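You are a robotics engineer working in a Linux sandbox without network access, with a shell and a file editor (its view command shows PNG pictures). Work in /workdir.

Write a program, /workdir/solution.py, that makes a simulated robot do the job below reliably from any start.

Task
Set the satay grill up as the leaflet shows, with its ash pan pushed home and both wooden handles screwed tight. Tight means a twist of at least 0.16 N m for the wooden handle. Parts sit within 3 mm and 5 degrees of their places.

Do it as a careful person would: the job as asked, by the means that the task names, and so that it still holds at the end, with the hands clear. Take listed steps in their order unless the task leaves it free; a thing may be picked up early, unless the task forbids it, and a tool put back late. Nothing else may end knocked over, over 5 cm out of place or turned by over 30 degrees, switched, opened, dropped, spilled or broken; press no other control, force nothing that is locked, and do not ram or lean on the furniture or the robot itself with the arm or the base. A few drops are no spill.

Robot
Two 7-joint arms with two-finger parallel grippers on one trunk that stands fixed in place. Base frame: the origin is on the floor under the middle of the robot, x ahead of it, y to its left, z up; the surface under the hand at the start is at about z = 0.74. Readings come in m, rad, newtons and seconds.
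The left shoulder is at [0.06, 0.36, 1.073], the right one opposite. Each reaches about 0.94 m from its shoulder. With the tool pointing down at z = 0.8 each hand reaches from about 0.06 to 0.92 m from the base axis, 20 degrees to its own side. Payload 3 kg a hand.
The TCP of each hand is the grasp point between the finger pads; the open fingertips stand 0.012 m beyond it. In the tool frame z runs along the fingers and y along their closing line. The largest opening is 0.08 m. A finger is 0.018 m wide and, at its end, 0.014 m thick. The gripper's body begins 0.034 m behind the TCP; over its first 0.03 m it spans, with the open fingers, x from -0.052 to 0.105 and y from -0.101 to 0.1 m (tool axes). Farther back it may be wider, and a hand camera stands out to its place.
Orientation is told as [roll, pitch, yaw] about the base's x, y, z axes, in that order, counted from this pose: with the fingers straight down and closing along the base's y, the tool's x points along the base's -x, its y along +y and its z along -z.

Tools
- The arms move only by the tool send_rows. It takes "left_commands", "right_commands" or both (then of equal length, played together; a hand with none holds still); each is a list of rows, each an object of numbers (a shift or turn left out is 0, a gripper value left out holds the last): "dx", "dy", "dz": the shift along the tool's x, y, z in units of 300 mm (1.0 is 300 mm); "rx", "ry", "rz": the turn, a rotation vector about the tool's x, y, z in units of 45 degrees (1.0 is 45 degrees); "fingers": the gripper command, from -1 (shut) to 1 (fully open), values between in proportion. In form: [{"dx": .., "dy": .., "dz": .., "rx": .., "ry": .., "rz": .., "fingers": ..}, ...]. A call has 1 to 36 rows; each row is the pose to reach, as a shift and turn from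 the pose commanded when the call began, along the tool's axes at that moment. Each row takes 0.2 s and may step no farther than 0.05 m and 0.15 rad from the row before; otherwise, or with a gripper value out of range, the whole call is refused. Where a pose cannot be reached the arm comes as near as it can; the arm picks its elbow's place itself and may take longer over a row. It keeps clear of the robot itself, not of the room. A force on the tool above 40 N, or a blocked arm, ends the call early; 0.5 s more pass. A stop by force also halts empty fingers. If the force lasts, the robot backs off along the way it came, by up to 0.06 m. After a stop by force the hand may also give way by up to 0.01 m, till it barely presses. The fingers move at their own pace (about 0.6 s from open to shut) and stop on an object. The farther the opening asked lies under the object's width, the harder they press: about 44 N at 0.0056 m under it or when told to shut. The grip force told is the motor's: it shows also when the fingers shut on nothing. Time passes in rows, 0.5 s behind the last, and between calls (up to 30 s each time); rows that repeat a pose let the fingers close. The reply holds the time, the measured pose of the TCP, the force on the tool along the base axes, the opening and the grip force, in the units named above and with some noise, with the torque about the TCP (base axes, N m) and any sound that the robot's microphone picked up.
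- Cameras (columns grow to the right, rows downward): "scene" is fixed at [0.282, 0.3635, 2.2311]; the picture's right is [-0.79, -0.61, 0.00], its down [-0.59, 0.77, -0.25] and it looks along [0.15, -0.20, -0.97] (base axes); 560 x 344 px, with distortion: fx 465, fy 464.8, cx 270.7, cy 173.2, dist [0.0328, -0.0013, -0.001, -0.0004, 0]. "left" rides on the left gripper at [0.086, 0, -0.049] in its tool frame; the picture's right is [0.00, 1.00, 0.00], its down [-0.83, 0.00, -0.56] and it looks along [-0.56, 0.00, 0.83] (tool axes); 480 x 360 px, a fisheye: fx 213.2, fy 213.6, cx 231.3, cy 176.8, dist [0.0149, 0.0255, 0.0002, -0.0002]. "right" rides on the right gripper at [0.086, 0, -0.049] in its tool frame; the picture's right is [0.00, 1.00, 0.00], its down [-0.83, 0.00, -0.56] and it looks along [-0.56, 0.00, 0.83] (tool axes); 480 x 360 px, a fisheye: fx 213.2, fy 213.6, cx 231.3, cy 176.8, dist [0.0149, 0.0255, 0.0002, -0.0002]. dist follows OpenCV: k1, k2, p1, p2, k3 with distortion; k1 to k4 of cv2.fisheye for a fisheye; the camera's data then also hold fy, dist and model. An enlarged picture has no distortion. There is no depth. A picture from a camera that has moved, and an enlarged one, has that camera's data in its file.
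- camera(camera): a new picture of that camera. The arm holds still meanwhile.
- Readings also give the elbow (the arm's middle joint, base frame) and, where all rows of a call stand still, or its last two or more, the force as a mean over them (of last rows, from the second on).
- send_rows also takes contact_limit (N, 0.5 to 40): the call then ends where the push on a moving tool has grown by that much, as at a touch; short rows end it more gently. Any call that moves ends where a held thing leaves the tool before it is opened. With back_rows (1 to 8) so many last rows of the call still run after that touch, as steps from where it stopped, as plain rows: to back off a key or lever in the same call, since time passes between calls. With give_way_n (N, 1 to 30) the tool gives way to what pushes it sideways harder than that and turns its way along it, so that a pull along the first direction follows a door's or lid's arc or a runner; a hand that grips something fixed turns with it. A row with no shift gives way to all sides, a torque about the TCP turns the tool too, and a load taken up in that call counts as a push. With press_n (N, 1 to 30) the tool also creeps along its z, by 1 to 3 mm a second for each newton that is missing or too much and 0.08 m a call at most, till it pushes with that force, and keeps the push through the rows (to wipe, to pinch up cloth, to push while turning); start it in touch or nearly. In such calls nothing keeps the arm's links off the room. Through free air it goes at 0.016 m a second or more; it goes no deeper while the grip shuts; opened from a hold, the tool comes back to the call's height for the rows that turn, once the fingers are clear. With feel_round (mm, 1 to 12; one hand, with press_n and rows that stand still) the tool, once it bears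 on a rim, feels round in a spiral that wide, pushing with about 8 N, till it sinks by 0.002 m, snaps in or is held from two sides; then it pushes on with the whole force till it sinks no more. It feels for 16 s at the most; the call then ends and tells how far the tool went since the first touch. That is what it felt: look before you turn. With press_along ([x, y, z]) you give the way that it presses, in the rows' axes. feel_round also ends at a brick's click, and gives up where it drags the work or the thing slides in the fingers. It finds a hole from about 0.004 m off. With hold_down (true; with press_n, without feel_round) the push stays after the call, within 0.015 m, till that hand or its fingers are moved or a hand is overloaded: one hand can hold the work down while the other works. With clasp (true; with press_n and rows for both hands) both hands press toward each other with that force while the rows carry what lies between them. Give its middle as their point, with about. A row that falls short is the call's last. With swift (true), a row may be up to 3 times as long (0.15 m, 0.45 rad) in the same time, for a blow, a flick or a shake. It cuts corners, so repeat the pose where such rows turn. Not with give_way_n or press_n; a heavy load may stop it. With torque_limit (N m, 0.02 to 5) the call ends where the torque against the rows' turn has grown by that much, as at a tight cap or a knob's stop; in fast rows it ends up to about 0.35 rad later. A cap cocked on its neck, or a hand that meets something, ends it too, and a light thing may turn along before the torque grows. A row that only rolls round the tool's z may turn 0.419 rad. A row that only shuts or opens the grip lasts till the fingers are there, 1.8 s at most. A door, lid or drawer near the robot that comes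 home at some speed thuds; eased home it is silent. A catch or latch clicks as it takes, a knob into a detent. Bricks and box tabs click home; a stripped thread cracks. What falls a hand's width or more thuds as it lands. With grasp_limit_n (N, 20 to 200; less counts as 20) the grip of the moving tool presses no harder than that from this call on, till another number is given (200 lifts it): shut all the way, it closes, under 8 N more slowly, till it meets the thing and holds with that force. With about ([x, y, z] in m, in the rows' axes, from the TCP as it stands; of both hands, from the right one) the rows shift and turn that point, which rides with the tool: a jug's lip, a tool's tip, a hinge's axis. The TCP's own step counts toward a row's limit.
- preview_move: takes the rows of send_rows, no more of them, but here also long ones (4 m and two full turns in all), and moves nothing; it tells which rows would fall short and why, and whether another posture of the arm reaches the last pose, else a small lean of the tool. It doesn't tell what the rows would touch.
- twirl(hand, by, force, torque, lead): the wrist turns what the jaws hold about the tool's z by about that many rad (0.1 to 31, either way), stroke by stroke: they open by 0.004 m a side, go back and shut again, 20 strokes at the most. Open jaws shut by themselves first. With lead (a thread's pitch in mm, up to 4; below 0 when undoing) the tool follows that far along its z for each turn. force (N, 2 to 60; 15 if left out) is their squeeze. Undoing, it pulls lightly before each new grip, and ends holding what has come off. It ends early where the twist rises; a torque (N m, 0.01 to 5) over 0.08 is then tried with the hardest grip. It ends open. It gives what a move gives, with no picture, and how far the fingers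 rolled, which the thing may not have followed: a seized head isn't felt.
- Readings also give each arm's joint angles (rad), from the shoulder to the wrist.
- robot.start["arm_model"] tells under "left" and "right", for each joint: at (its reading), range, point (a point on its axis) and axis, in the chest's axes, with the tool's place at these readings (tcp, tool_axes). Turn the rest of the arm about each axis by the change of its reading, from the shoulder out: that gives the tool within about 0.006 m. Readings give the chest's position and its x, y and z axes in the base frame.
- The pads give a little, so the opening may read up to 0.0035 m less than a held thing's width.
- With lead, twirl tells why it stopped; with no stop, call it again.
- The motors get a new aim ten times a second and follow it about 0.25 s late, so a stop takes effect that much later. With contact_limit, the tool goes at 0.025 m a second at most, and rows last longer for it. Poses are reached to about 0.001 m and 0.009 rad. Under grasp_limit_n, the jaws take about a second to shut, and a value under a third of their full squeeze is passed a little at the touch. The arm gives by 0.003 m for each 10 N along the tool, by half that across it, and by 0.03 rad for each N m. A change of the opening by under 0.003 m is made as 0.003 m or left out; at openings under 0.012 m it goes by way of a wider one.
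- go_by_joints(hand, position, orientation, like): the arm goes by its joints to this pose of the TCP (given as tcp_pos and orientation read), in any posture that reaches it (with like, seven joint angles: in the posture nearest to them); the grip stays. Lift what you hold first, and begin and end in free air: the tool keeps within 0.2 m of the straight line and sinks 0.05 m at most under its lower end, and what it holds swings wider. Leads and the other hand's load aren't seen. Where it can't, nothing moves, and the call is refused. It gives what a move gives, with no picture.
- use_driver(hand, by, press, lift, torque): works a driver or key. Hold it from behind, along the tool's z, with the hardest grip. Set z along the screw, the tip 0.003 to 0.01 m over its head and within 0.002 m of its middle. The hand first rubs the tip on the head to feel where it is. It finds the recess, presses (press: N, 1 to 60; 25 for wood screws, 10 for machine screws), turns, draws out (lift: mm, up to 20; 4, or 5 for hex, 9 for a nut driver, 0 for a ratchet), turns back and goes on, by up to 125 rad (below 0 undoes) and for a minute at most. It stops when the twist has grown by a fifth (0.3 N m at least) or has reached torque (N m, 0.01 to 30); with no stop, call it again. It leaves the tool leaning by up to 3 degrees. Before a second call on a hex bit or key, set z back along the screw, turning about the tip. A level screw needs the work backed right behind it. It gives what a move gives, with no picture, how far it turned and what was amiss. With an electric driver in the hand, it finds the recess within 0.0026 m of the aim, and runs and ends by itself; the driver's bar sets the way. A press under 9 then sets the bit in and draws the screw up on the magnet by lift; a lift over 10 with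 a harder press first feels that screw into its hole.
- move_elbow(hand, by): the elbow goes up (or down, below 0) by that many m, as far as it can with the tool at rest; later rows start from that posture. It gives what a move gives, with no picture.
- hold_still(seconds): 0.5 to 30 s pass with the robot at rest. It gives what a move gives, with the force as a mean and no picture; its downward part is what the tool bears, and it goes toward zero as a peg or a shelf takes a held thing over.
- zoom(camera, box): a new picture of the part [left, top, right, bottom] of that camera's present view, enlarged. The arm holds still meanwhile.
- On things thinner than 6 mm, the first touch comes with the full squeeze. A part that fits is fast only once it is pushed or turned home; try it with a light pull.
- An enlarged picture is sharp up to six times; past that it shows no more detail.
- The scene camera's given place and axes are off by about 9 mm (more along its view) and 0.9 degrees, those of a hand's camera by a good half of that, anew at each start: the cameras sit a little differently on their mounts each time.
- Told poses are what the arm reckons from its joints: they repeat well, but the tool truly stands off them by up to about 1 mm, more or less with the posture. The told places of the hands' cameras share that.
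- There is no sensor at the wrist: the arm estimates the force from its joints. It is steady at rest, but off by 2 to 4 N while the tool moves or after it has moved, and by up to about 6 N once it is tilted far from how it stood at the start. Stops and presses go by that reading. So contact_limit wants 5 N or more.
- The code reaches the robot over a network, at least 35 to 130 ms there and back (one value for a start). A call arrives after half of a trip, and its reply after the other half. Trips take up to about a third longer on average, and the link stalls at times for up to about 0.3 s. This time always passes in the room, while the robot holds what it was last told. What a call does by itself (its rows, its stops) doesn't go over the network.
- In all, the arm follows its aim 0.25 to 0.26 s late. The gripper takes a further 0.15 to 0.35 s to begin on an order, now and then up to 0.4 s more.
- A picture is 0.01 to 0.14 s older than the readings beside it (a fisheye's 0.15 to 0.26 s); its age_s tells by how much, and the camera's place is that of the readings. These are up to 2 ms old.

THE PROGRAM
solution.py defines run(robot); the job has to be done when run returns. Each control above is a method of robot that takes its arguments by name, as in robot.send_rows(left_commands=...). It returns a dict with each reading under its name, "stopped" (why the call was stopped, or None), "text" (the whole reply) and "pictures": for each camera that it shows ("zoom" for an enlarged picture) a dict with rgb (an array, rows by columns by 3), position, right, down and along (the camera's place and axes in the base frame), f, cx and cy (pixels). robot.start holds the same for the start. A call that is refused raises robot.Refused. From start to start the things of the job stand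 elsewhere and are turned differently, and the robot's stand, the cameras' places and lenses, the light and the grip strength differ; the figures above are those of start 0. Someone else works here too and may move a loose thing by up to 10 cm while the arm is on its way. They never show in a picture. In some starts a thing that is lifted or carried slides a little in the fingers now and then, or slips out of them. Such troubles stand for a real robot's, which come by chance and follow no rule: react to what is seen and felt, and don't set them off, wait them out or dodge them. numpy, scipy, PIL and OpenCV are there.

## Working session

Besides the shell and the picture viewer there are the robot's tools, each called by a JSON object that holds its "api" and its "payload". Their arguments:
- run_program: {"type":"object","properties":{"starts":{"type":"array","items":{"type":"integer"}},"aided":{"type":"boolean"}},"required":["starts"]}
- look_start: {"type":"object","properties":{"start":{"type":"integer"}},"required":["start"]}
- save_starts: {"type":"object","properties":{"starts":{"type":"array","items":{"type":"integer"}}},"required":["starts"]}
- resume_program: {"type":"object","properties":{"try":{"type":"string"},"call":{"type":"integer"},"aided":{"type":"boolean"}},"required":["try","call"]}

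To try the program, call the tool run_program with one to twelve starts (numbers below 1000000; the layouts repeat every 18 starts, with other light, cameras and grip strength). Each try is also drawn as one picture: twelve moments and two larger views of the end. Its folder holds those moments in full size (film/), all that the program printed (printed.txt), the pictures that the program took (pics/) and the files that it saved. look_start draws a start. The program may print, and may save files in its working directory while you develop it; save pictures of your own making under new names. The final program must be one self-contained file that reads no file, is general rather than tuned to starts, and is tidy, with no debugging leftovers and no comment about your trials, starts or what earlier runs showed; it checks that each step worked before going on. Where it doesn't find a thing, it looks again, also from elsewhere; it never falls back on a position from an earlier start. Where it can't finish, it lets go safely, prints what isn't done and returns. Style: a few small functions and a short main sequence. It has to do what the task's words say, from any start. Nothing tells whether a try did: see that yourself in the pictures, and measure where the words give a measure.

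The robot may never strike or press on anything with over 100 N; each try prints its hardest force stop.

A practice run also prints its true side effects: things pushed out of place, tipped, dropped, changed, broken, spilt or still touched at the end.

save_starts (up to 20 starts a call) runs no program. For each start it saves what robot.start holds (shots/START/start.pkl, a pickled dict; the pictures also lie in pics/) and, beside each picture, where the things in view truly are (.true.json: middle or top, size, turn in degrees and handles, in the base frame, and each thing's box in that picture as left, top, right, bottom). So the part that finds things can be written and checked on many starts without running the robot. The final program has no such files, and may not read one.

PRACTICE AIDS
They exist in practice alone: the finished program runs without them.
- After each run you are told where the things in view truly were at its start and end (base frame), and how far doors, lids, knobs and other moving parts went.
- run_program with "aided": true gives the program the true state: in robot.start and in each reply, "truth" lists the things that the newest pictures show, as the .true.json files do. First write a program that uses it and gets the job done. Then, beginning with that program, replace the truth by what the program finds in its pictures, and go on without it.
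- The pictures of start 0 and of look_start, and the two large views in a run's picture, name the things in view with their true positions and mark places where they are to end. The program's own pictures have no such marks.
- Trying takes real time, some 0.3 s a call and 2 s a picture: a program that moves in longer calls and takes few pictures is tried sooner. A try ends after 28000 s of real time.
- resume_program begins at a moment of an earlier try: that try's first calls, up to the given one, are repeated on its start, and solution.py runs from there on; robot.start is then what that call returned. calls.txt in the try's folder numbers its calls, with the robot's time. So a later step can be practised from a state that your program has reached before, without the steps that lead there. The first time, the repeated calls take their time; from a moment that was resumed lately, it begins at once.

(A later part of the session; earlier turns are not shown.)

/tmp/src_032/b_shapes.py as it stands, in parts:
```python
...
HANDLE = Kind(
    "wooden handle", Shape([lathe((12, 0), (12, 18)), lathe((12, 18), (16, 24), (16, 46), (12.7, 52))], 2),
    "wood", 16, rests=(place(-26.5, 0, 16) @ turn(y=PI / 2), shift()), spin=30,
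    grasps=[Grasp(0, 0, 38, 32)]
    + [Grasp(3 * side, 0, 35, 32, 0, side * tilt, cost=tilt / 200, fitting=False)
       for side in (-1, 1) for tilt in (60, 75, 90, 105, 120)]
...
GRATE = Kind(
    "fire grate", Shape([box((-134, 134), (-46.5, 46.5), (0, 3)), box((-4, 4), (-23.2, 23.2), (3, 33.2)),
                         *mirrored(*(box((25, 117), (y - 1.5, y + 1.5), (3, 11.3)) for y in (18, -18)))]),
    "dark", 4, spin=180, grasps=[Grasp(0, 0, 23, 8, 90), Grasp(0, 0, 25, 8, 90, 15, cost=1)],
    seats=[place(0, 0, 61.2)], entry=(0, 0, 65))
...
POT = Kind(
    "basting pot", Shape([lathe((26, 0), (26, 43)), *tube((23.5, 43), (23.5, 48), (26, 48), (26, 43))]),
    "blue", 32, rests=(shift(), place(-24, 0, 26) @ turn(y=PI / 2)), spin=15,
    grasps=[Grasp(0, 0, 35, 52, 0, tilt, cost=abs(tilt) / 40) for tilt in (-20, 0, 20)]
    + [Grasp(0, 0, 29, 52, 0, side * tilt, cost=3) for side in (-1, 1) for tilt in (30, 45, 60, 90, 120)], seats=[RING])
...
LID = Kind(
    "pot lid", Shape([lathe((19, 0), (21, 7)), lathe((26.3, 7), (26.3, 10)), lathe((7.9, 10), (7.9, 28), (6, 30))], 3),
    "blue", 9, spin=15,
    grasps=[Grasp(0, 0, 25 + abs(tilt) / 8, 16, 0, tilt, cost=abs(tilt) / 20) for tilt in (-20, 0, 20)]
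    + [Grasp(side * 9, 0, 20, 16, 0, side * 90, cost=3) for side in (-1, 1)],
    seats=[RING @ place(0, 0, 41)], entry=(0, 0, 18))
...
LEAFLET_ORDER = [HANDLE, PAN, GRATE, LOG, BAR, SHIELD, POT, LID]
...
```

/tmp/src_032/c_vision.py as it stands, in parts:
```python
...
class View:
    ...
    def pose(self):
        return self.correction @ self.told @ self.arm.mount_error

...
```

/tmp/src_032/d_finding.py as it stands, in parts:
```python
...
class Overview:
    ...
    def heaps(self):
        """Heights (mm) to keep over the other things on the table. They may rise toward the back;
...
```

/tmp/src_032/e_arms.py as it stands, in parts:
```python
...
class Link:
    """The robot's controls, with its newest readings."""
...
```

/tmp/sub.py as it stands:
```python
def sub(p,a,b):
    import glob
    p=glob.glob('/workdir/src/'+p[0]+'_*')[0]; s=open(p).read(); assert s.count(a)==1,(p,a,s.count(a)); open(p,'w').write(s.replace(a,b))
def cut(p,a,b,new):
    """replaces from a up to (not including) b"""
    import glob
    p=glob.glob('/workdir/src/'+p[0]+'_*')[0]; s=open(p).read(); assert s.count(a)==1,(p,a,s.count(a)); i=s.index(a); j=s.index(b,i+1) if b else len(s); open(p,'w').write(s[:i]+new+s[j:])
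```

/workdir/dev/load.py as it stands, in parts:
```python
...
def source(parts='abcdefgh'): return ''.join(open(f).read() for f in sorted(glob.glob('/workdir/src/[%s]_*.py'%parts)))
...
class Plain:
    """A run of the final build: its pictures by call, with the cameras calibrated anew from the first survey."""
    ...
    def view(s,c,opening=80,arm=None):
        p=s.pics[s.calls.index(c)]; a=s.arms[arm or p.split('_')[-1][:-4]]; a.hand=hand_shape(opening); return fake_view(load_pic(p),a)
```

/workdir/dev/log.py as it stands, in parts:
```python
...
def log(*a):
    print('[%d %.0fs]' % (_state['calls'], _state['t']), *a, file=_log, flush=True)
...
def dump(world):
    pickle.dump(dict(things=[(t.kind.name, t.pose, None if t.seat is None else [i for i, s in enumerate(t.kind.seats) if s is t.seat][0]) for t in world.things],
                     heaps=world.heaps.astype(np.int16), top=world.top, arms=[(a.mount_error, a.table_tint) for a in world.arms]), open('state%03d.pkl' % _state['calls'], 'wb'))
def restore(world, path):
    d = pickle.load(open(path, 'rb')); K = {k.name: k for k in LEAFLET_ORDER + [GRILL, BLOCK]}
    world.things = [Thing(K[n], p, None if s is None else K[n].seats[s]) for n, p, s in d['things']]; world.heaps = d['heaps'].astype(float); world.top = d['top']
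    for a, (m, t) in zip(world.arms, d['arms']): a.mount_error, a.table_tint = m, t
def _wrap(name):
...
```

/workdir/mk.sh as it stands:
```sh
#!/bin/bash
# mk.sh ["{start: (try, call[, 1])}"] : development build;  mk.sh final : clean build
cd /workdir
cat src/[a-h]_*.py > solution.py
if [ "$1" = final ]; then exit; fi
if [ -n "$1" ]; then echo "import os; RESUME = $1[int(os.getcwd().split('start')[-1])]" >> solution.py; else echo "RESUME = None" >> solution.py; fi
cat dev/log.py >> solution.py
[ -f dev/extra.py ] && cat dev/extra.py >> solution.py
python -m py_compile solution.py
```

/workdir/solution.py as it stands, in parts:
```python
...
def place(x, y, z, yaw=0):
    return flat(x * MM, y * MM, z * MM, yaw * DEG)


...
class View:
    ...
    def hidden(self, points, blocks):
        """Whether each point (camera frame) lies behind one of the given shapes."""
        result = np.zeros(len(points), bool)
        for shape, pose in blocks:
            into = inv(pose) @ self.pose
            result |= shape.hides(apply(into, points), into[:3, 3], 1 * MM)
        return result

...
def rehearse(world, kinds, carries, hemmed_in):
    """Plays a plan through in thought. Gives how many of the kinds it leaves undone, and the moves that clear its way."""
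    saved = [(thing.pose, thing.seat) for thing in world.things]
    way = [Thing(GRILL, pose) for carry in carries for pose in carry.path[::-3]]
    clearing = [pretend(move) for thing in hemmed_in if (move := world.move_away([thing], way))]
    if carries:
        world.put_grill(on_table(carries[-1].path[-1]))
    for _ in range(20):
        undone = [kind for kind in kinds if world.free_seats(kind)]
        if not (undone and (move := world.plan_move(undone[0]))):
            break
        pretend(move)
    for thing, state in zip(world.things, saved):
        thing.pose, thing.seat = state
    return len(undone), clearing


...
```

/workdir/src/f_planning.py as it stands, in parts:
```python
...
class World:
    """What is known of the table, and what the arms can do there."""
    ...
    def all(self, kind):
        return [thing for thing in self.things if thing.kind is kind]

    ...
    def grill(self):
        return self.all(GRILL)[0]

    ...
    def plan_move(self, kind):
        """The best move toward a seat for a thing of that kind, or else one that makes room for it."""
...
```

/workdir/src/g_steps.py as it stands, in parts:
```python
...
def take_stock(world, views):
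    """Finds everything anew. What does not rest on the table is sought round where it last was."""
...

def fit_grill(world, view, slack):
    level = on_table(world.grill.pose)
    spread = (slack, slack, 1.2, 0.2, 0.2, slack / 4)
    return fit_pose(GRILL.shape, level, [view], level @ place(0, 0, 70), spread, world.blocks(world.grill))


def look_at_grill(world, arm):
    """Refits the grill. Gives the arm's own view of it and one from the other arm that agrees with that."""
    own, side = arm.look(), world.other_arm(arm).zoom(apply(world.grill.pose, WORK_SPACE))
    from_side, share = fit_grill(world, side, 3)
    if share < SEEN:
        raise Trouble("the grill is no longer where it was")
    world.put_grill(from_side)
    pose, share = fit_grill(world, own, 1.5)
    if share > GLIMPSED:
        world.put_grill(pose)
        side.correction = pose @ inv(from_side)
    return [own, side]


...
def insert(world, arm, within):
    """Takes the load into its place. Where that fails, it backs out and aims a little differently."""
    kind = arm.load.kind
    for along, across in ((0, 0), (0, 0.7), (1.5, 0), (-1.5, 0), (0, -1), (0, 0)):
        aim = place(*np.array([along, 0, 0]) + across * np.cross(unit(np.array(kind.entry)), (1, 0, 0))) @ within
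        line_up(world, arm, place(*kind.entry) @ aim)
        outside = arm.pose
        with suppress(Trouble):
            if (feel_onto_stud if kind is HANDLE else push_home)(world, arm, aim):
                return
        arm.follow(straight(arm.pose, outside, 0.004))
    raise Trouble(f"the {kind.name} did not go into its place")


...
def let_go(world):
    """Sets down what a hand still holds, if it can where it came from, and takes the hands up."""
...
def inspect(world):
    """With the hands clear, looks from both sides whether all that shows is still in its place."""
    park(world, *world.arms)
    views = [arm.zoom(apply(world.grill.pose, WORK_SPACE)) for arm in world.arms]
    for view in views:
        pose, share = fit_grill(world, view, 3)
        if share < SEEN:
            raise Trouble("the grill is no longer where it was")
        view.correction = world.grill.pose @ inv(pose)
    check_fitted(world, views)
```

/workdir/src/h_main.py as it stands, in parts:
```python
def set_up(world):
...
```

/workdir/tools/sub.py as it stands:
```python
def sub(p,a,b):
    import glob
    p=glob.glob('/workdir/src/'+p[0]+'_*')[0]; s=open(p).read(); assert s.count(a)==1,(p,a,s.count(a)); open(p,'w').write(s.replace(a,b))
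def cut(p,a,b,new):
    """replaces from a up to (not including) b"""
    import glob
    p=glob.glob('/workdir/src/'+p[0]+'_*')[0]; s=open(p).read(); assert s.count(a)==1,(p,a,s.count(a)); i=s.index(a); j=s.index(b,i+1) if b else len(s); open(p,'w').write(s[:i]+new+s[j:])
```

```bash
cd /workdir; cat > /tmp/e3.py <<'EOF'
exec(open('/workdir/tools/sub.py').read())
sub('g','def fit_grill(world, view, slack):','def fit_grill(world, view, slack=4):')
sub('g','fit_grill(world, side, 3)','fit_grill(world, side)')
sub('g','fit_grill(world, own, 1.5)','fit_grill(world, own)')
sub('g','fit_grill(world, view, 3)','fit_grill(world, view)')
sub('g','''    kind = arm.load.kind
    for along, across in ((0, 0), (0, 0.7), (1.5, 0), (-1.5, 0), (0, -1), (0, 0)):
''','''    kind = arm.load.kind
    aside = 1.5 if kind in (HANDLE, POT, LID) else 0.5
    for along, across in ((0, 0), (0, 0.7), (aside, 0), (-aside, 0), (0, -1), (0, 0)):
''')
EOF
python /tmp/e3.py; grep -n "fit_grill" src/*.py; sed -n 120,320p src/d_finding.py
```

```text
src/g_steps.py:115:def fit_grill(world, view, slack=4):
src/g_steps.py:124:    from_side, share = fit_grill(world, side)
src/g_steps.py:128:    pose, share = fit_grill(world, own)
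src/g_steps.py:308:    world.put_grill(fit_grill(world, view, 1.5)[0])
src/g_steps.py:430:        pose, share = fit_grill(world, view)


@cache
def outlines(shape):
    """Directions all round a shape, and some of the edge points that show from each."""
    directions = Rotation.create_group("I").apply(unit(np.array([0.13, 0.31, 0.94])))
    shown = [shape.outline(shape.middle + 0.4 * direction) for direction in directions]
    return directions, np.array([some[np.linspace(0, len(some) - 1, 48).astype(int)] for some in shown])


class Clues:
    """What a view shows beside the things that are struck out: colours, edges, and how far it is free.
    An edge is a vector at twice its angle, so that it does not matter which of its sides is brighter."""

    def __init__(self, view):
        self.view, self.colours = view, colours_in(view)
        self.free = FAR * view.inside(np.indices(view.image.shape[1::-1]).T).astype(np.float32, order="C")
        light = np.log(view.image) / np.float32(4 * view.grain)
        squares = ((cv2.Sobel(light, -1, 1, 0) + 1j * cv2.Sobel(light, -1, 0, 1)) ** 2).sum(2)
        self.edges = np.dstack([squares.real, squares.imag]) / (abs(squares)[..., None] + 14)
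        self.strike(*view.hand, [], 8 * MM)

    def strike(self, shape, pose, blocks, reach=4 * MM):
        placed = inv(self.view.pose) @ pose
        shown = shape.outline(inv(placed)[:3, 3])
        shown = shown[~self.view.hidden(apply(placed, shape.points[shown]), blocks)]
        pixels, along = self.view.trace(shape, placed, shown)
        cv2.polylines(self.edges, np.stack([pixels - along, pixels + along], 1).round().astype(np.int32), False, 0, 3)
        self.free = np.minimum(self.free, self.view.depths(shape, pose, reach))

    def match(self, kind, poses, blur):
        """How well the view agrees with a thing at each of the poses."""
        view, shape, placed = self.view, kind.shape, (inv(self.view.pose) @ poses).astype(np.float32)
        directions, shown = outlines(shape)
        shown = shown[((inv(placed)[:, :3, 3] - shape.middle) @ directions.T).argmax(1)]
        pixels, along = view.trace(shape, placed, shown)
        seen = norm(apply(placed, shape.points[shown]), axis=2) < view.sample(self.free, pixels) + 8 * MM
        x, y = np.moveaxis(along, 2, 0)
        edges = dot(view.sample(cv2.GaussianBlur(self.edges, (0, 0), blur), pixels), np.dstack([y * y - x * x, -2 * x * y]))
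        stuff = view.sample(self.colours[kind.colour], 0.7 * pixels + 0.3 * pixels.mean(1, keepdims=True))
        return (seen * edges[..., 0]).mean(1) * (0.1 + (seen * stuff).sum(1) / (seen.sum(1) + 1))


class Overview:
    """The table as many views show it. What is known is struck out, and earlier heaps are left aside."""

    def __init__(self, views, heaps):
        self.views, self.clues, self.known = views, [Clues(view) for view in views], []
        bare = cv2.erode((self.level(0, "table")[0] > 0.6).astype(np.uint8), disc(2))
        patches = cv2.findContours(bare, cv2.RETR_EXTERNAL, cv2.CHAIN_APPROX_SIMPLE)[0]
        outline = np.vstack([patch for patch in patches if cv2.contourArea(patch) > max(map(cv2.contourArea, patches)) / 6])
        self.top = cv2.fillConvexPoly(0 * bare, cv2.boxPoints(cv2.minAreaRect(outline)).astype(np.int32), 1)
        self.open = cv2.erode(self.top * (heaps == 0), disc(2), borderValue=0)

    def strike(self, *things):
        self.known += things
        for thing, clues in product(things, self.clues):
            clues.strike(*thing.body, [other.body for other in things if other is not thing])

    def level(self, height, *colours):
        """For each cell at that height: the share of the views that show each colour there."""
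        points, sums = plane_at(height), 0
        for view, clues in zip(self.views, self.clues):
            near, mask = apply(inv(view.pose), points).astype(np.float32), np.float32(clues.free == FAR)
            layers = np.dstack([mask * clues.colours[colour] for colour in colours] + [mask])
            weight = ramp(norm(near, axis=-1, keepdims=True), 0.85, 0.35) ** 2
            sums = sums + weight * view.sample(layers, view.pixels(near))
        return ((sums[..., :-1] + 0.01) / (sums[..., -1:] + 0.02)).astype(np.float32).transpose(2, 0, 1)

    def match(self, kind, poses, blur=1):
        """How well the five most telling views agree with a thing at each of the poses."""
        points = apply(poses, kind.shape.sketch[::4])
        clear = (values_at(self.open, points) * (points[..., 2] > TABLE - 4 * MM)).mean(1)
        return clear * np.sort([clues.match(kind, poses, blur) for clues in self.clues], 0)[-5:].mean(0).clip(0)

    def guesses(self, kind, count):
        """For each way to rest: where the footprint best matches the kind's colour, with table round it."""
        stuff, table = self.level(kind.height, kind.colour, "table")
        stuff, table = stuff ** 3 * self.open, np.maximum(1 - (1 - table) ** 3, 1 - self.top)
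        for rest in kind.rests:
            poses = [turn(z=yaw * DEG) @ rest for yaw in range(0, kind.period_on(rest), 3)]
            best, which = 0 * stuff, np.zeros(stuff.shape, int)
            for index, pose in enumerate(poses):
                inner = footprint(kind.shape, pose)
                rim = cv2.dilate(inner, disc(4)) - cv2.dilate(inner, disc(1))
                score = cv2.filter2D(stuff, -1, inner / inner.sum()) * cv2.filter2D(table, -1, rim / rim.sum())
                which[score > best], best = index, np.maximum(best, score)
            for _ in range(count):
                i, j = np.unravel_index(best.argmax(), best.shape)
                yield shift(*CELLS[i, j], TABLE) @ poses[which[i, j]], best[i, j]
                cv2.circle(best, (j, i), 25 if kind is GRILL else 7, 0, -1)

    def accept(self, kind, fits, least):
        """Strikes out the best of the fits, if it is rated that well."""
        ratings = [share * self.match(kind, pose[None])[0] ** 0.5 for pose, share in fits]
        if max(ratings, default=0) > least:
            pose = fits[np.argmax(ratings)][0]
            if kind is POT:
                pose = max(pose, pose @ MOUTH @ turn(x=PI), key=self.hollowness)
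            self.strike(Thing(kind, kind.upright(pose)))

    def hollowness(self, pot):
        """How dark the pot's mouth shows. Its outline alone is the same from both ends."""
        weights, darks = [], []
        for view, clues in zip(self.views, self.clues):
            mouth = inv(view.pose) @ pot @ MOUTH
            pixel = view.pixels(mouth[None, None, :3, 3])
            shown = view.sample(clues.free, pixel).item() > norm(mouth[:3, 3])
            weights.append(shown * max(0, -unit(mouth[:3, 3]) @ mouth[:3, 2]) ** 2)
            darks.append(1 / view.sample(view.image, pixel).sum() ** 0.5)
        return np.dot(weights, darks) / (sum(weights) + 0.05)

    def find_on_table(self, kind, least=0.4):
        fits = []
        for pose, score in self.guesses(kind, 3):
            for guess in (pose, reversed_end_for_end(kind, pose))[:1 + (kind.period_on(pose) == 360)]:
                fitted, share = fit_resting(kind, guess, self.views, self.known)
                fits.append((fitted, share * score ** 0.5))
        self.accept(kind, fits, least)

    def find_shield_in_block(self):
        blocks = [thing.body for thing in self.known]
        self.accept(SHIELD, [fit_pose(SHIELD.shape, pose @ place(0, 0, 8), self.views, pose, (15, 1, 0, 0, 0, 0.5), blocks)
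                             for shape, pose in blocks if shape is BLOCK.shape], 0.3)

    def candidates(self, kind, hints):
        """Drops the shape in many ways round the hints, and breeds the poses that match best."""
        random, shape, count = np.random.default_rng(), kind.shape, 30000
        starts = [*hints, *(on_table(hint) @ rest for hint in hints for rest in kind.rests)]
        sizes = np.exp(random.uniform(np.log([5 * MM, DEG, 2 * DEG]), np.log([0.12, 1.6, 2]), (count, 3)))
        poses = scattered(shape, random.choice(starts, count), random, *sizes.T)
        relief = Relief(self.known, 0 * self.open)
        poses = np.vstack([hints, in_batches(lambda some: relief.dropped(shape.sketch, some), poses, 3000)])
        scores = in_batches(lambda some: self.match(kind, some, 3), poses, 6000)
        for kept, size, blur in [(400, 10, 3), (200, 7, 2.5), (100, 6, 2), (50, 4, 1.5), (25, 3, 1), (10, 2, 1)]:
            sizes = np.tile(np.linspace(0, size * MM, 6000 // kept), kept)
            poses = poses[np.argsort(-scores)[:kept]].repeat(6000 // kept, 0)
            poses = scattered(shape, poses, random, sizes, sizes / shape.radius, sizes / shape.radius)
            scores = self.match(kind, poses, blur).reshape(kept, -1)
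            poses, scores = poses.reshape(kept, -1, 4, 4)[range(kept), scores.argmax(1)], scores.max(1)
        return [*poses, *hints]

    def find_anywhere(self, kind, hints):
        """Seeks a thing in any pose, such as one that has fallen onto something."""
        hints, blocks = hints + [guess for guess, _ in self.guesses(kind, 1)], [thing.body for thing in self.known]
        self.accept(kind, [fit_freely(kind, pose, self.views, blocks, 2) for pose in self.candidates(kind, hints)], 0.15)

    def heaps(self):
        """Heights (mm) to keep over the other things on the table. They may rise toward the back;
        the widest one, the leaflet, does so steeply. Between the table and the robot's stand the hands may go lower."""
        table = self.level(0, "table")[0]
        doubtful, covered = (cv2.morphologyEx(self.top * (table < limit), cv2.MORPH_OPEN, disc(3)) for limit in (0.55, 0.25))
        labels = cv2.connectedComponents(doubtful)[1] * covered
        outlines = [cv2.convexHull(cv2.findNonZero(np.uint8(labels == label))) for label in np.unique(labels)[1:]]
        heights = np.zeros(table.shape)
        for rank, outline in enumerate(sorted(outlines, key=lambda outline: -np.ptp(outline[..., 0]))):
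            inside = cv2.fillConvexPoly(0 * covered, outline, 1)
            depth = inside.cumsum(0) * CELL / MM
            heights = np.maximum(heights, inside * (25 + 0.4 * depth if rank else 12 + 2 * depth))
        front = cv2.dilate(self.top, disc(3)).argmax(0)
        front[front == 0] = np.median(front[front > 0])
        return np.where(STAND, 15, heights.clip(max=280) - PIT * (np.c_[:len(heights)] < front))


def reversed_end_for_end(kind, pose):
    pivot = shift(*apply(pose, kind.shape.cloud).mean(0))
    return pivot @ turn(z=PI) @ inv(pivot) @ pose


def fit_resting(kind, pose, views, others, slack=4):
    """Fits a thing that keeps its height and may be off by some millimetres."""
    spread = (slack, slack, 0, 0, 0, (kind.period_on(pose) > 1) * min(8, slack * MM / kind.shape.radius / DEG))
    axes = shift(*apply(pose, kind.shape.middle)[0])
    return fit_pose(kind.shape, pose, views, axes, spread, [other.body for other in others])


def fit_freely(kind, pose, views, blocks, slack):
    """Fits a thing that may be off by about that many millimetres, in any direction."""
    degrees = min(2 * slack, slack * MM / kind.shape.radius / DEG)
    spread = (slack, slack, slack, degrees, degrees, degrees * (kind.spin > 30))
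    return fit_pose(kind.shape, pose, views, pose @ shift(*kind.shape.middle), spread, blocks)


def calibrate(views, grill):
    """Fits the grill and the open fingertips together with how each camera sits on its hand."""
    arms = list(dict.fromkeys(view.arm for view in views))
    spreads = np.array([(4, 4, 1, 0, 0, 1.5)] + [(3.5, 3.5, 6, 0.35, 0.35, 0.35)] * len(arms)) * MM_AND_DEG

    def poses(x):
        return [nudge(twist) for twist in x.reshape(-1, 6) * spreads]

    def tool_placing(x, view):
        return inv(view.arm.mount @ poses(x)[1 + arms.index(view.arm)])

    def grill_placing(x, view):
        return inv(view.told @ poses(x)[1 + arms.index(view.arm)]) @ grill @ poses(x)[0]

    x, share = fit([(GRILL.shape, view, grill_placing, [view.hand]) for view in views]
                   + [(FINGERTIPS, view, tool_placing, []) for view in views], spreads.size)
    change, *errors = poses(x)
    return on_table(grill @ change), share, dict(zip(arms, errors))
```

```bash
cd /workdir; cat > /tmp/z5.py <<'EOF'
exec(open('/workdir/dev/load.py').read()); exec(source('abcdefg'))
R=Plain('032_start1004'); W=R.world; W.things=[]; 
take_stock(W,R.first)
print([(t.kind.name,np.round(t.middle,3).tolist()) for t in W.things])
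G=W.grill.pose
print([np.round((G@s)[:3,3],3) for s in HANDLE.seats])
pickle.dump(dict(things=[(t.kind.name,t.pose,None) for t in W.things],heaps=W.heaps.astype(np.int16),top=W.top,arms=[(a.mount_error,a.table_tint) for a in W.arms]),open('/tmp/s1004.pkl','wb'))
EOF
time python /tmp/z5.py; grep -c . runs/032_start1006/calls.txt; awk '{print $1,$2,$4}' runs/032_start1006/calls.txt | sed -n 330,480p | grep -v send_rows | tr '\n' ';'
```

```text
[('grill', [0.678, 0.027, 0.798]), ('fire grate', [0.597, 0.319, 0.757]), ('ash pan', [0.482, -0.015, 0.752]), ('charcoal log', [0.419, 0.185, 0.757]), ('charcoal log', [0.414, 0.358, 0.757]), ('basting pot', [0.497, -0.205, 0.764]), ('pot lid', [0.536, -0.405, 0.755]), ('wooden handle', [0.674, -0.482, 0.756]), ('wooden handle', [0.436, -0.431, 0.756]), ('skewer bar', [0.595, -0.341, 0.749]), ('skewer bar', [0.578, -0.27, 0.749]), ('slotted block', [0.68, 0.452, 0.752]), ('wind shield', [0.68, 0.453, 0.788])]
[array([ 0.7  , -0.171,  0.82 ]), array([0.714, 0.223, 0.82 ])]
822
330 856.5 camera;331 856.6 zoom;337 864.0 camera;338 864.1 zoom;340 866.7 camera;341 866.9 zoom;343 868.7 camera;344 868.9 zoom;349 875.0 camera;350 875.1 zoom;353 880.2 camera;354 880.4 zoom;356 883.3 camera;365 898.6 camera;368 905.8 camera;372 910.0 camera;376 915.6 camera;378 921.8 camera;379 922.0 zoom;383 927.9 camera;384 928.1 zoom;386 931.9 camera;387 932.1 zoom;391 936.0 camera;392 936.2 zoom;398 944.2 camera;399 944.4 zoom;401 947.2 camera;402 947.4 zoom;404 949.0 camera;405 949.1 zoom;410 954.9 camera;411 955.0 zoom;413 957.3 camera;414 957.4 zoom;420 965.5 camera;421 965.6 zoom;424 970.4 camera;425 970.6 zoom;430 983.4 camera;432 985.6 camera;436 991.7 camera;445 1008.5 camera;447 1012.1 camera;450 1024.1 move_elbow;451 1024.2 camera;453 1029.1 camera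;455 1033.9 camera;457 1037.9 camera;459 1042.3 camera;461 1046.0 camera;464 1057.6 move_elbow;465 1057.7 camera;467 1062.5 camera;469 1067.4 camera;471 1071.4 camera;477 1109.7 camera;479 1113.3 camera;
real	1m36.626s
user	2m11.298s
sys	0m0.621s
```

```bash
cd /workdir; cat > /tmp/z6.py <<'EOF'
exec(open('/workdir/dev/load.py').read()); exec(source('abcdefg'))
d=pickle.load(open('/tmp/s1004.pkl','rb')); G=d['things'][0][1]; T=[]; k=0
for n,p,s in d['things']:
    if n=='wooden handle': s=k; p=G@HANDLE.seats[k]; k+=1
    T.append((n,p,s))
d['things']=T; pickle.dump(d,open('/workdir/runs/032_start1004/state123.pkl','wb'))
EOF
python /tmp/z6.py
cat > dev/extra.py <<'EOF'

_install = install
def install(world, kind):
    if kind is GRATE: raise RuntimeError('enough')
    _install(world, kind)
_wrap('screw_again')
def run(robot):
    world = World(Link(robot)); restore(world, '/workdir/runs/032_start1004/state123.pkl'); _state['resumed'] = True
    world.untight = max(world.all(HANDLE), key=lambda h: h.pose[1, 3])
    let_go(world)
    try:
        for _ in range(3):
            try: return set_up(world)
            except Trouble as trouble:
                print(trouble); let_go(world)
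    except Exception: log(traceback.format_exc())
EOF
./mk.sh "{1004:('032_start1004',123)}"
```

```text
(no output)
```

{"api": "resume_program", "payload": {"try": "032_start1004", "call": 123, "aided": true}}

```text
start 1004: the program ran to its end; ended at 636 s after 74 calls; force stops 0; side effects: none; picture: runs/043_start1004/film.png
truly, at the start (base frame, m): satay grill middle [0.678, 0.027, 0.798], turned -92.0 degrees; ash pan middle [0.482, -0.016, 0.752], turned -104.0 degrees; fire grate middle [0.596, 0.32, 0.757], turned 0.0 degrees; charcoal log middle [0.419, 0.185, 0.757], turned -89.0 degrees; skewer bar middle [0.579, -0.271, 0.749], turned 4.0 degrees; charcoal log middle [0.413, 0.359, 0.757], turned 82.0 degrees; skewer bar middle [0.596, -0.341, 0.749], turned 3.0 degrees; wind shield middle [0.68, 0.453, 0.788], turned -4.0 degrees; basting pot middle [0.498, -0.205, 0.764], turned 0.0 degrees; basting pot lid middle [0.536, -0.406, 0.755], turned -103.0 degrees; wooden handle middle [0.437, -0.432, 0.756], turned 147.0 degrees; wooden handle middle [0.675, -0.482, 0.756], turned -128.0 degrees
truly, at the end (base frame, m): satay grill middle [0.684, 0.03, 0.798], turned -96.0 degrees; ash pan middle [0.693, 0.029, 0.786], turned -96.0 degrees; fire grate middle [0.596, 0.32, 0.757], turned 0.0 degrees; charcoal log middle [0.419, 0.185, 0.757], turned -89.0 degrees; skewer bar middle [0.579, -0.271, 0.749], turned 4.0 degrees; charcoal log middle [0.413, 0.359, 0.757], turned 82.0 degrees; skewer bar middle [0.596, -0.341, 0.749], turned 3.0 degrees; wind shield middle [0.68, 0.453, 0.788], turned -4.0 degrees; basting pot middle [0.498, -0.205, 0.764], turned 0.0 degrees; basting pot lid middle [0.536, -0.406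, 0.755], turned -103.0 degrees; wooden handle middle [0.691, -0.169, 0.847], turned 175.0 degrees; wooden handle middle [0.735, 0.222, 0.847], turned 86.0 degrees; grill leaflet middle [0.918, 0.004, 0.873], turned -86.0 degrees; slotted block middle [0.68, 0.453, 0.753], turned -94.0 degrees
```

```bash
cd /workdir; cp dev/final_032.py solution.py; cut -c1-220 runs/043_start1004/log.txt | grep -v "fit wide"
```

```text
[0 0s] LET_GO
[4 445s] LOOK_ROUND
[10 462s]    move_elbow {'hand': 'left', 'by': 0.2}  left hand out of reach, approached as far as the arm can: row 1 [([1.1, 0.6, -0.7], 0.0799)]
[16 478s]    move_elbow {'hand': 'left', 'by': 0.2}  left hand out of reach, approached as far as the arm can: row 1 [([-0.3, 0.4, -0.2], 0.0799)]
[21 489s]    move_elbow {'hand': 'left', 'by': 0.2}  left hand out of reach, approached as far as the arm can: row 1 [([-0.8, 0.5, -0.7], 0.0799)]
[22 493s]    go_by_joints {'before': [-2.665, 0.15, 2.014, 2.231, 0.236, 1.066, -1.909], 'after': [-0.66, -0.063, -0.019, 2.225, 0.377, 1.1, -2.018]}  UNTWIST [([-0.6, 2.5, -0.5], 0.0799)]
[30 513s]    move_elbow {'hand': 'right', 'by': 0.2}  right hand out of reach, approached as far as the arm can: row 1 [([-1.4, 0.8, 2.2], 0.0799)]
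[37 526s] TAKE_STOCK
[37 526s]   found grill handle* handle* grate pan log log pot lid bar bar block shield [[4.3, 1.5, -4.8, -0.3, -0.1, 0.7], [3.2, 0.8, 8.4, -0.0, -0.0, 0.4]] cpu 60
[37 526s] SCREW_AGAIN wooden handle
[41 563s]    fit side grill q 0.83 chg [-0.9, -1.8, 2.0, 0.0, 0.2, 0.0] err [-1.2, 0.9, 2.0] tilt 0/0.2 yaw -96.0/-96.3
[41 563s]    fit own grill q 0.82 chg [1.7, 2.1, 0.9, 0.0, 0.0, -0.0] err [0.7, -0.9, 0.8] tilt 0/0.0 yaw -96.0/-96.3
[45 570s] SCREW_TIGHT left
[46 582s]    twirl {'hand': 'left', 'by': 25, 'lead': 1.25, 'torque': 0.3} the twist at the wrist rose to the torque asked for fingers rolled: 0.035 / strokes: 2 [([0.4, 0.7, 0.8], 0.0496)]
[49 584s]    fit side grill q 0.83 chg [-1.6, -2.1, 2.0, 0.0, 0.2, -0.0] err [-2.1, 1.0, 2.0] tilt 0/0.2 yaw -96.0/-96.3
[49 584s]    fit own grill q 0.79 chg [1.8, 2.1, 0.3, 0.0, 0.0, -0.1] err [-0.2, -0.8, 0.3] tilt 0/0.1 yaw -96.0/-96.4
[49 584s]    fit check_seated wooden handle q 0.83 chg [-0.1, 0.2, -0.5, 0.6, -0.3, 0.0] err [0.3, -0.4, -1.1] tilt 0/0.7 yaw 86.0/-96.4
[49 584s] INSTALL wooden handle
[49 584s] INSTALL ash pan
[49 584s] PICK ash pan right grasp [1] from [0.451, -0.007, 0.74] to [0.661, 0.032, 0.774] seat dq [[-0.2, 0.3], [0.8, -0.8]]
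[54 611s]    fit refit ash pan q 0.95 chg [-1.6, -0.3, 0.0, 0.0, 0.0, -0.4] err [-1.1, 0.5, 0.2] tilt 0/0.0 yaw -104.0/-104.4
[56 613s]    fit refit ash pan q 0.92 chg [-0.1, -0.1, 0.0, 0.0, 0.0, 0.0] err [-1.2, 0.5, 0.2] tilt 0/0.0 yaw -104.0/-104.4
[60 619s]    fit refit_load ash pan q 0.94 chg [-0.4, -0.1, 0.7, -0.2, -0.1, 0.0] err [-1.0, 0.4, -0.7] tilt 0/0.1 yaw -104.0/-104.4
[60 619s] FIT_IN
[63 622s]    fit side grill q 0.88 chg [1.0, 2.0, 2.5, 0.2, -0.1, 0.0] err [1.8, -2.0, 2.5] tilt 0/0.2 yaw -96.0/-96.4
[63 622s]    fit own grill q 0.88 chg [-1.8, -3.7, 0.2, -0.0, 0.0, 0.0] err [-1.6, 0.0, 0.2] tilt 0/0.0 yaw -96.0/-96.4
[63 622s]    fit refit_load ash pan q 0.91 chg [-0.0, -0.4, -0.4, -0.0, -0.3, 0.0] err [-1.3, 0.4, -0.5] tilt 0/0.4 yaw -96.0/-96.4
[64 624s] PUSH_HOME right
[67 631s]    fit side grill q 0.85 chg [1.9, 3.9, 2.0, 0.2, -0.0, 0.1] err [2.1, -2.4, 1.9] tilt 0/0.2 yaw -96.0/-96.3
[67 631s]    fit own grill q 0.94 chg [-1.6, -4.3, 0.2, 0.1, -0.0, -0.2] err [-1.8, -0.2, 0.2] tilt 0/0.1 yaw -96.0/-96.5
[67 631s]    fit refit_load ash pan q 0.96 chg [0.1, 0.3, 0.0, 0.1, -0.3, -0.1] err [-0.7, 0.6, -0.5] tilt 0/0.3 yaw -96.0/-96.4
[71 635s]    fit side grill q 0.90 chg [1.6, 3.6, 2.3, 0.2, -0.1, 0.1] err [1.7, -2.2, 2.2] tilt 0/0.2 yaw -96.0/-96.4
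[71 635s]    fit own grill q 0.86 chg [-2.2, -3.9, -0.3, -0.0, -0.1, -0.0] err [-1.7, 0.2, -0.3] tilt 0/0.1 yaw -96.0/-96.4
[71 635s]    fit check_seated ash pan q 0.98 chg [-0.9, -0.0, 0.2, -0.8, -0.1, 0.0] err [-0.6, 1.0, -0.3] tilt 0/0.9 yaw -96.0/-96.4
[71 635s] Traceback (most recent call last):
  File "solution.py", line 2030, in run
    try: return set_up(world)
                ~~~~~~^^^^^^^
  File "solution.py", line 1900, in set_up
    install(world, kind)
    ~~~~~~~^^^^^^^^^^^^^
  File "solution.py", line 2021, in install
    if kind is GRATE: raise RuntimeError('enough')
                      ^^^^^^^^^^^^^^^^^^^^^^^^^^^^
RuntimeError: enough
```

```bash
cd /workdir; cat > /tmp/z7.py <<'EOF'
exec(open('/workdir/dev/load.py').read()); exec(source('abcdefg'))
R=Plain('032_start1006'); W=R.world; W.things=[]; W.untight=None
take_stock(W,R.first)
for kind in LEAFLET_ORDER[:6]:
    for t,s in zip(W.all(kind),kind.seats): t.seat=s; t.pose=W.grill.pose@s
for first in (445,477):
    i=R.calls.index(first); V=[R.view(c) for c in R.calls[i:i+12]]
    for a in W.arms: a.pose=a.parked
    try: take_stock(W,V)
    except Trouble as e: print('TROUBLE',e)
    print([(t.kind.name,t.seat is not None,np.round(t.middle,3).tolist(),round(t.pose[2,2],2)) for t in W.things])
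    m=W.plan_move(POT); print(m and (m.arm.name,m.seat is not None,np.round(m.end[:3,3],3)))
EOF
time python /tmp/z7.py
```

```text
Traceback (most recent call last):
  File "/tmp/z7.py", line 8, in <module>
    for a in W.arms: a.pose=a.parked
                            ^^^^^^^^
AttributeError: 'FakeArm' object has no attribute 'parked'

real	1m25.146s
user	1m57.490s
sys	0m0.560s
```

```bash
cd /workdir; sed -i 's/^for first in/W=fake_world(R.first,W.things,W.heaps,W.top); W.untight=None\nfor first in/' /tmp/z7.py; time python /tmp/z7.py
```

```text
[('grill', False, [0.74, 0.247, 0.798], np.float64(1.0)), ('fire grate', True, [0.77, 0.247, 0.818], np.float64(1.0)), ('ash pan', True, [0.75, 0.247, 0.786], np.float64(1.0)), ('charcoal log', True, [0.769, 0.176, 0.822], np.float64(1.0)), ('charcoal log', True, [0.771, 0.318, 0.822], np.float64(1.0)), ('wooden handle', True, [0.768, 0.05, 0.846], np.float64(1.0)), ('wooden handle', True, [0.772, 0.444, 0.846], np.float64(1.0)), ('skewer bar', True, [0.8, 0.247, 0.85], np.float64(1.0)), ('skewer bar', True, [0.74, 0.247, 0.85], np.float64(1.0)), ('wind shield', True, [0.825, 0.247, 0.856], np.float64(1.0)), ('pot lid', False, [0.503, -0.349, 0.755], np.float64(1.0)), ('slotted block', False, [0.651, 0.493, 0.752], np.float64(1.0)), ('basting pot', False, [0.583, -0.497, 0.767], np.float64(-0.01))]
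('right', True, array([0.68 , 0.11 , 0.797]))
[('grill', False, [0.74, 0.248, 0.798], np.float64(1.0)), ('fire grate', True, [0.77, 0.247, 0.818], np.float64(1.0)), ('ash pan', True, [0.75, 0.248, 0.786], np.float64(1.0)), ('charcoal log', True, [0.769, 0.176, 0.822], np.float64(1.0)), ('charcoal log', True, [0.77, 0.318, 0.822], np.float64(1.0)), ('wooden handle', True, [0.768, 0.05, 0.846], np.float64(1.0)), ('wooden handle', True, [0.772, 0.444, 0.846], np.float64(1.0)), ('skewer bar', True, [0.8, 0.247, 0.85], np.float64(1.0)), ('skewer bar', True, [0.74, 0.248, 0.85], np.float64(1.0)), ('wind shield', True, [0.825, 0.247, 0.856], np.float64(1.0)), ('pot lid', False, [0.503, -0.349, 0.755], np.float64(1.0)), ('slotted block', False, [0.651, 0.493, 0.752], np.float64(1.0)), ('basting pot', False, [0.583, -0.497, 0.767], np.float64(-0.03))]
('right', True, array([0.681, 0.11 , 0.797]))
real	3m17.783s
user	4m44.049s
sys	0m1.283s
```

```bash
cd /workdir; tail -1 runs/038_start1009/log.txt; sed -n 1,32p src/a_geometry.py; cat > /tmp/e4.py <<'EOF'
exec(open('/workdir/tools/sub.py').read())
cut('h','    world = World(Link(robot))','    undone =','''    world, troubles = World(Link(robot)), []
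    while len(troubles) < 16 and max(map(troubles.count, troubles), default=0) < 6:
        try:
            return set_up(world)
        except Trouble as trouble:
            print(trouble)
            troubles.append(str(trouble))
            let_go(world)
''')
EOF
python /tmp/e4.py; rm dev/extra.py; ./mk.sh final; python -m py_compile solution.py; python -m pyflakes solution.py; diff dev/final_032.py solution.py; awk 'length>130' solution.py | wc -l
```

```text
[521 1603s] END 14:29:56 cpu 1373
"""Sets the satay grill up as its leaflet shows.

Every part is known by its shape. The hand cameras find the parts and fit these shapes to
the edges in their pictures; a planner then picks a hand and a grasp that are in reach and
clear of everything else. Poses are 4x4 matrices in the base frame; lengths are in metres,
except in the shape tables, which are in millimetres.
"""
from contextlib import suppress
from dataclasses import dataclass
from functools import cache
from itertools import cycle, islice, product

import cv2
import numpy as np
from numpy.linalg import inv, norm
from scipy.ndimage import gaussian_filter1d
from scipy.sparse.csgraph import dijkstra
from scipy.spatial import ConvexHull
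from scipy.spatial.distance import cdist
from scipy.spatial.transform import Rotation

PI = np.pi
MM = 0.001
DEG = PI / 180
MM_AND_DEG = np.repeat([MM, DEG], 3)


class Trouble(Exception):
    """A step did not go as planned."""


# ---------------------------------------------------------------- poses and shapes
1087c1087,1088
<         self.fallen = []    # the things that slipped, each at the pose where it left the fingers
---
>         self.fallen = []        # the things that slipped, each at the pose where it left the fingers
>         self.untight = None     # the handle that is on its stud but not yet known to be tight
1461a1463
> COVERS = {GRATE: LOG, LOG: BAR, POT: LID}
1540a1543,1548
> def fast(world, thing):
>     """Whether a fitted thing is screwed tight, shut in by the grill or covered by another."""
>     covered = any(other.seat is not None for other in world.all(COVERS.get(thing.kind)))
>     return covered or (thing.kind in (HANDLE, PAN) and thing is not world.untight)
> 
> 
1542,1543c1550,1551
<     """Looks whether the fitted things are still in their places. Those low in the grill may be hidden."""
<     for thing in world.whole_grill()[1:]:
---
>     """Looks whether the fitted things that can come out are still in their places. Those low in the grill may be hidden."""
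>     for thing in [thing for thing in world.whole_grill()[1:] if not fast(world, thing)]:
1545c1553
<         gone = max(kept, share) < GLIMPSED and thing.kind in (BAR, SHIELD, POT, LID)
---
>         gone = max(kept, share) < GLIMPSED and thing.kind not in (GRATE, LOG)
1562c1570
< def fit_grill(world, view, slack):
---
> def fit_grill(world, view, slack=4):
1571c1579
<     from_side, share = fit_grill(world, side, 3)
---
>     from_side, share = fit_grill(world, side)
1575c1583
<     pose, share = fit_grill(world, own, 1.5)
---
>     pose, share = fit_grill(world, own)
1615a1624,1631
> def way_out(world, thing):
>     """The shift that frees a thing: upward or, for an ash pan in its slot, outward."""
>     slot = world.grill.pose @ PAN.seats[0]
>     if thing.kind is PAN and abs(thing.pose - slot)[2, 3] < 0.012 and near(PAN, thing.pose, slot, 95, 20):
>         return slot @ place(*PAN.entry) @ inv(thing.pose)
>     return shift(z=0.03)
> 
> 
1630c1646
<     arm.follow(straight(arm.pose, shift(z=0.03) @ arm.pose, 0.007))
---
>     arm.follow(straight(arm.pose, way_out(world, thing) @ arm.pose, 0.007))
1701c1717,1718
<     for along, across in ((0, 0), (0, 0.7), (1.5, 0), (-1.5, 0), (0, -1), (0, 0)):
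---
>     aside = 1.5 if kind in (HANDLE, POT, LID) else 0.5
>     for along, across in ((0, 0), (0, 0.7), (aside, 0), (-aside, 0), (0, -1), (0, 0)):
1712,1713c1729,1730
< def screw_tight(arm, handle):
<     arm.settle(flat(*handle.pose[:3, 3], yaw_of(handle.pose)) @ HANDLE.grasps[0].pose)
---
> def screw_tight(world, arm):
>     """Turns the handle between the fingers till the twist has risen to well over what is asked."""
1715,1717c1732,1753
<         if "rose to the torque" in arm.link.call("twirl", hand=arm.name, by=25, lead=1.25, torque=0.3)["text"]:
<             return
<     raise Trouble("the handle did not get tight")
---
>         if stopped := arm.link.call("twirl", hand=arm.name, by=25, lead=1.25, torque=0.3)["stopped"]:
>             break
>     if "rose to the torque" not in str(stopped):
>         raise Trouble(f"the handle did not get tight ({stopped})")
>     world.untight = None
> 
> 
> def screw_again(world, handle):
>     """Comes back to a handle whose screwing was cut short."""
>     costs = world.seat_holds(HANDLE, handle.seat, world.relief(handle))[:, 0, :, 0]
>     side, spin = np.unravel_index(costs.argmin(), costs.shape)
>     arm, hold = world.arms[side], handle.seat @ HANDLE.spins[spin] @ HANDLE.grasps[0].pose
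>     park(world, *world.arms)
>     arm.grip(0.05)
>     travel(world, arm, HOVER @ world.grill.pose @ hold)
>     look_at_grill(world, arm)
>     arm.settle(shift(z=0.035) @ world.grill.pose @ hold)
>     if not arm.feel(world.grill.pose @ hold, 2):
>         raise Trouble("the hand met something on its way to the handle")
>     screw_tight(world, arm)
>     withdraw(arm)
>     check_seated(world, handle, look_at_grill(world, arm))
1752a1789,1790
>     holding = flat(*thing.pose[:3, 3], yaw_of(thing.pose)) @ move.grasp.pose if thing.kind is HANDLE else arm.pose
>     thing.pose, thing.seat = world.grill.pose @ within, move.seat
1754,1755c1792,1794
<         screw_tight(arm, thing)
<     thing.pose, thing.seat, holding = world.grill.pose @ within, move.seat, arm.pose
---
>         world.untight = thing
>         arm.settle(holding)
>         screw_tight(world, arm)
1846c1885
<         pose, share = fit_grill(world, view, 3)
---
>         pose, share = fit_grill(world, view)
1854a1894,1895
>     if world.untight in world.whole_grill():
>         screw_again(world, world.untight)
1864,1865c1905,1906
<     world = World(Link(robot))
<     for _ in range(14):
---
>     world, troubles = World(Link(robot)), []
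>     while len(troubles) < 16 and max(map(troubles.count, troubles), default=0) < 6:
1869a1911
>             troubles.append(str(trouble))
1871c1913,1914
<     print("not done:", ", ".join(kind.name for kind in LEAFLET_ORDER if world.free_seats(kind)) or "the last check")
---
>     undone = [kind.name for kind in LEAFLET_ORDER if world.free_seats(kind) or (kind is HANDLE and world.untight)]
>     print("not done:", ", ".join(undone) or "the last check")
3
python3.13: No module named pyflakes
```

```bash
cd /workdir; grep -h " twirl " runs/*/log.txt | sed -E "s/.*'torque': 0.3\} (.*)fingers rolled.*/\1/" | sort | uniq -c | sort -rn | head -5; awk 'length>130' solution.py; cat > /tmp/e5.py <<'EOF'
exec(open('/workdir/tools/sub.py').read())
sub('g','''    """Looks whether the fitted things that can come out are still in their places. Those low in the grill may be hidden."""''','''    """Looks whether the fitted things that can come out are still in place. Those low in the grill may be hidden."""''')
EOF
python /tmp/e5.py; ./mk.sh final; cp solution.py dev/final_044.py; cp -r src /tmp/src_044
```

```text
     91 the twist at the wrist rose to the torque asked for 
     40  
      2 the twist at the wrist rose to the torque asked for stops so far: 1 / 
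      1 the twist at the wrist rose to the torque asked for hardest press of base, trunk or arm so far: 42 N / stops so far: 1 / 
            hand, tools = hand_shape(grasp.opening), np.array(poses)[:, None] @ kind.spins @ (grasp.taking if taking else grasp.pose)
GRIPS = [[Grasp(side * x, side * y, 100 + abs(tilt) / 10, 3, yaw, tilt, cost=abs(tilt) / 30) for yaw in yaws for tilt in (0, -30, 30)]
         for x, y, yaws in [(138.5, 0, (90, -90))] + [(x, y, (0, 180)) for x in (70, 90) for y in (-50.5, 50.5)] for side in (1, -1)]
```

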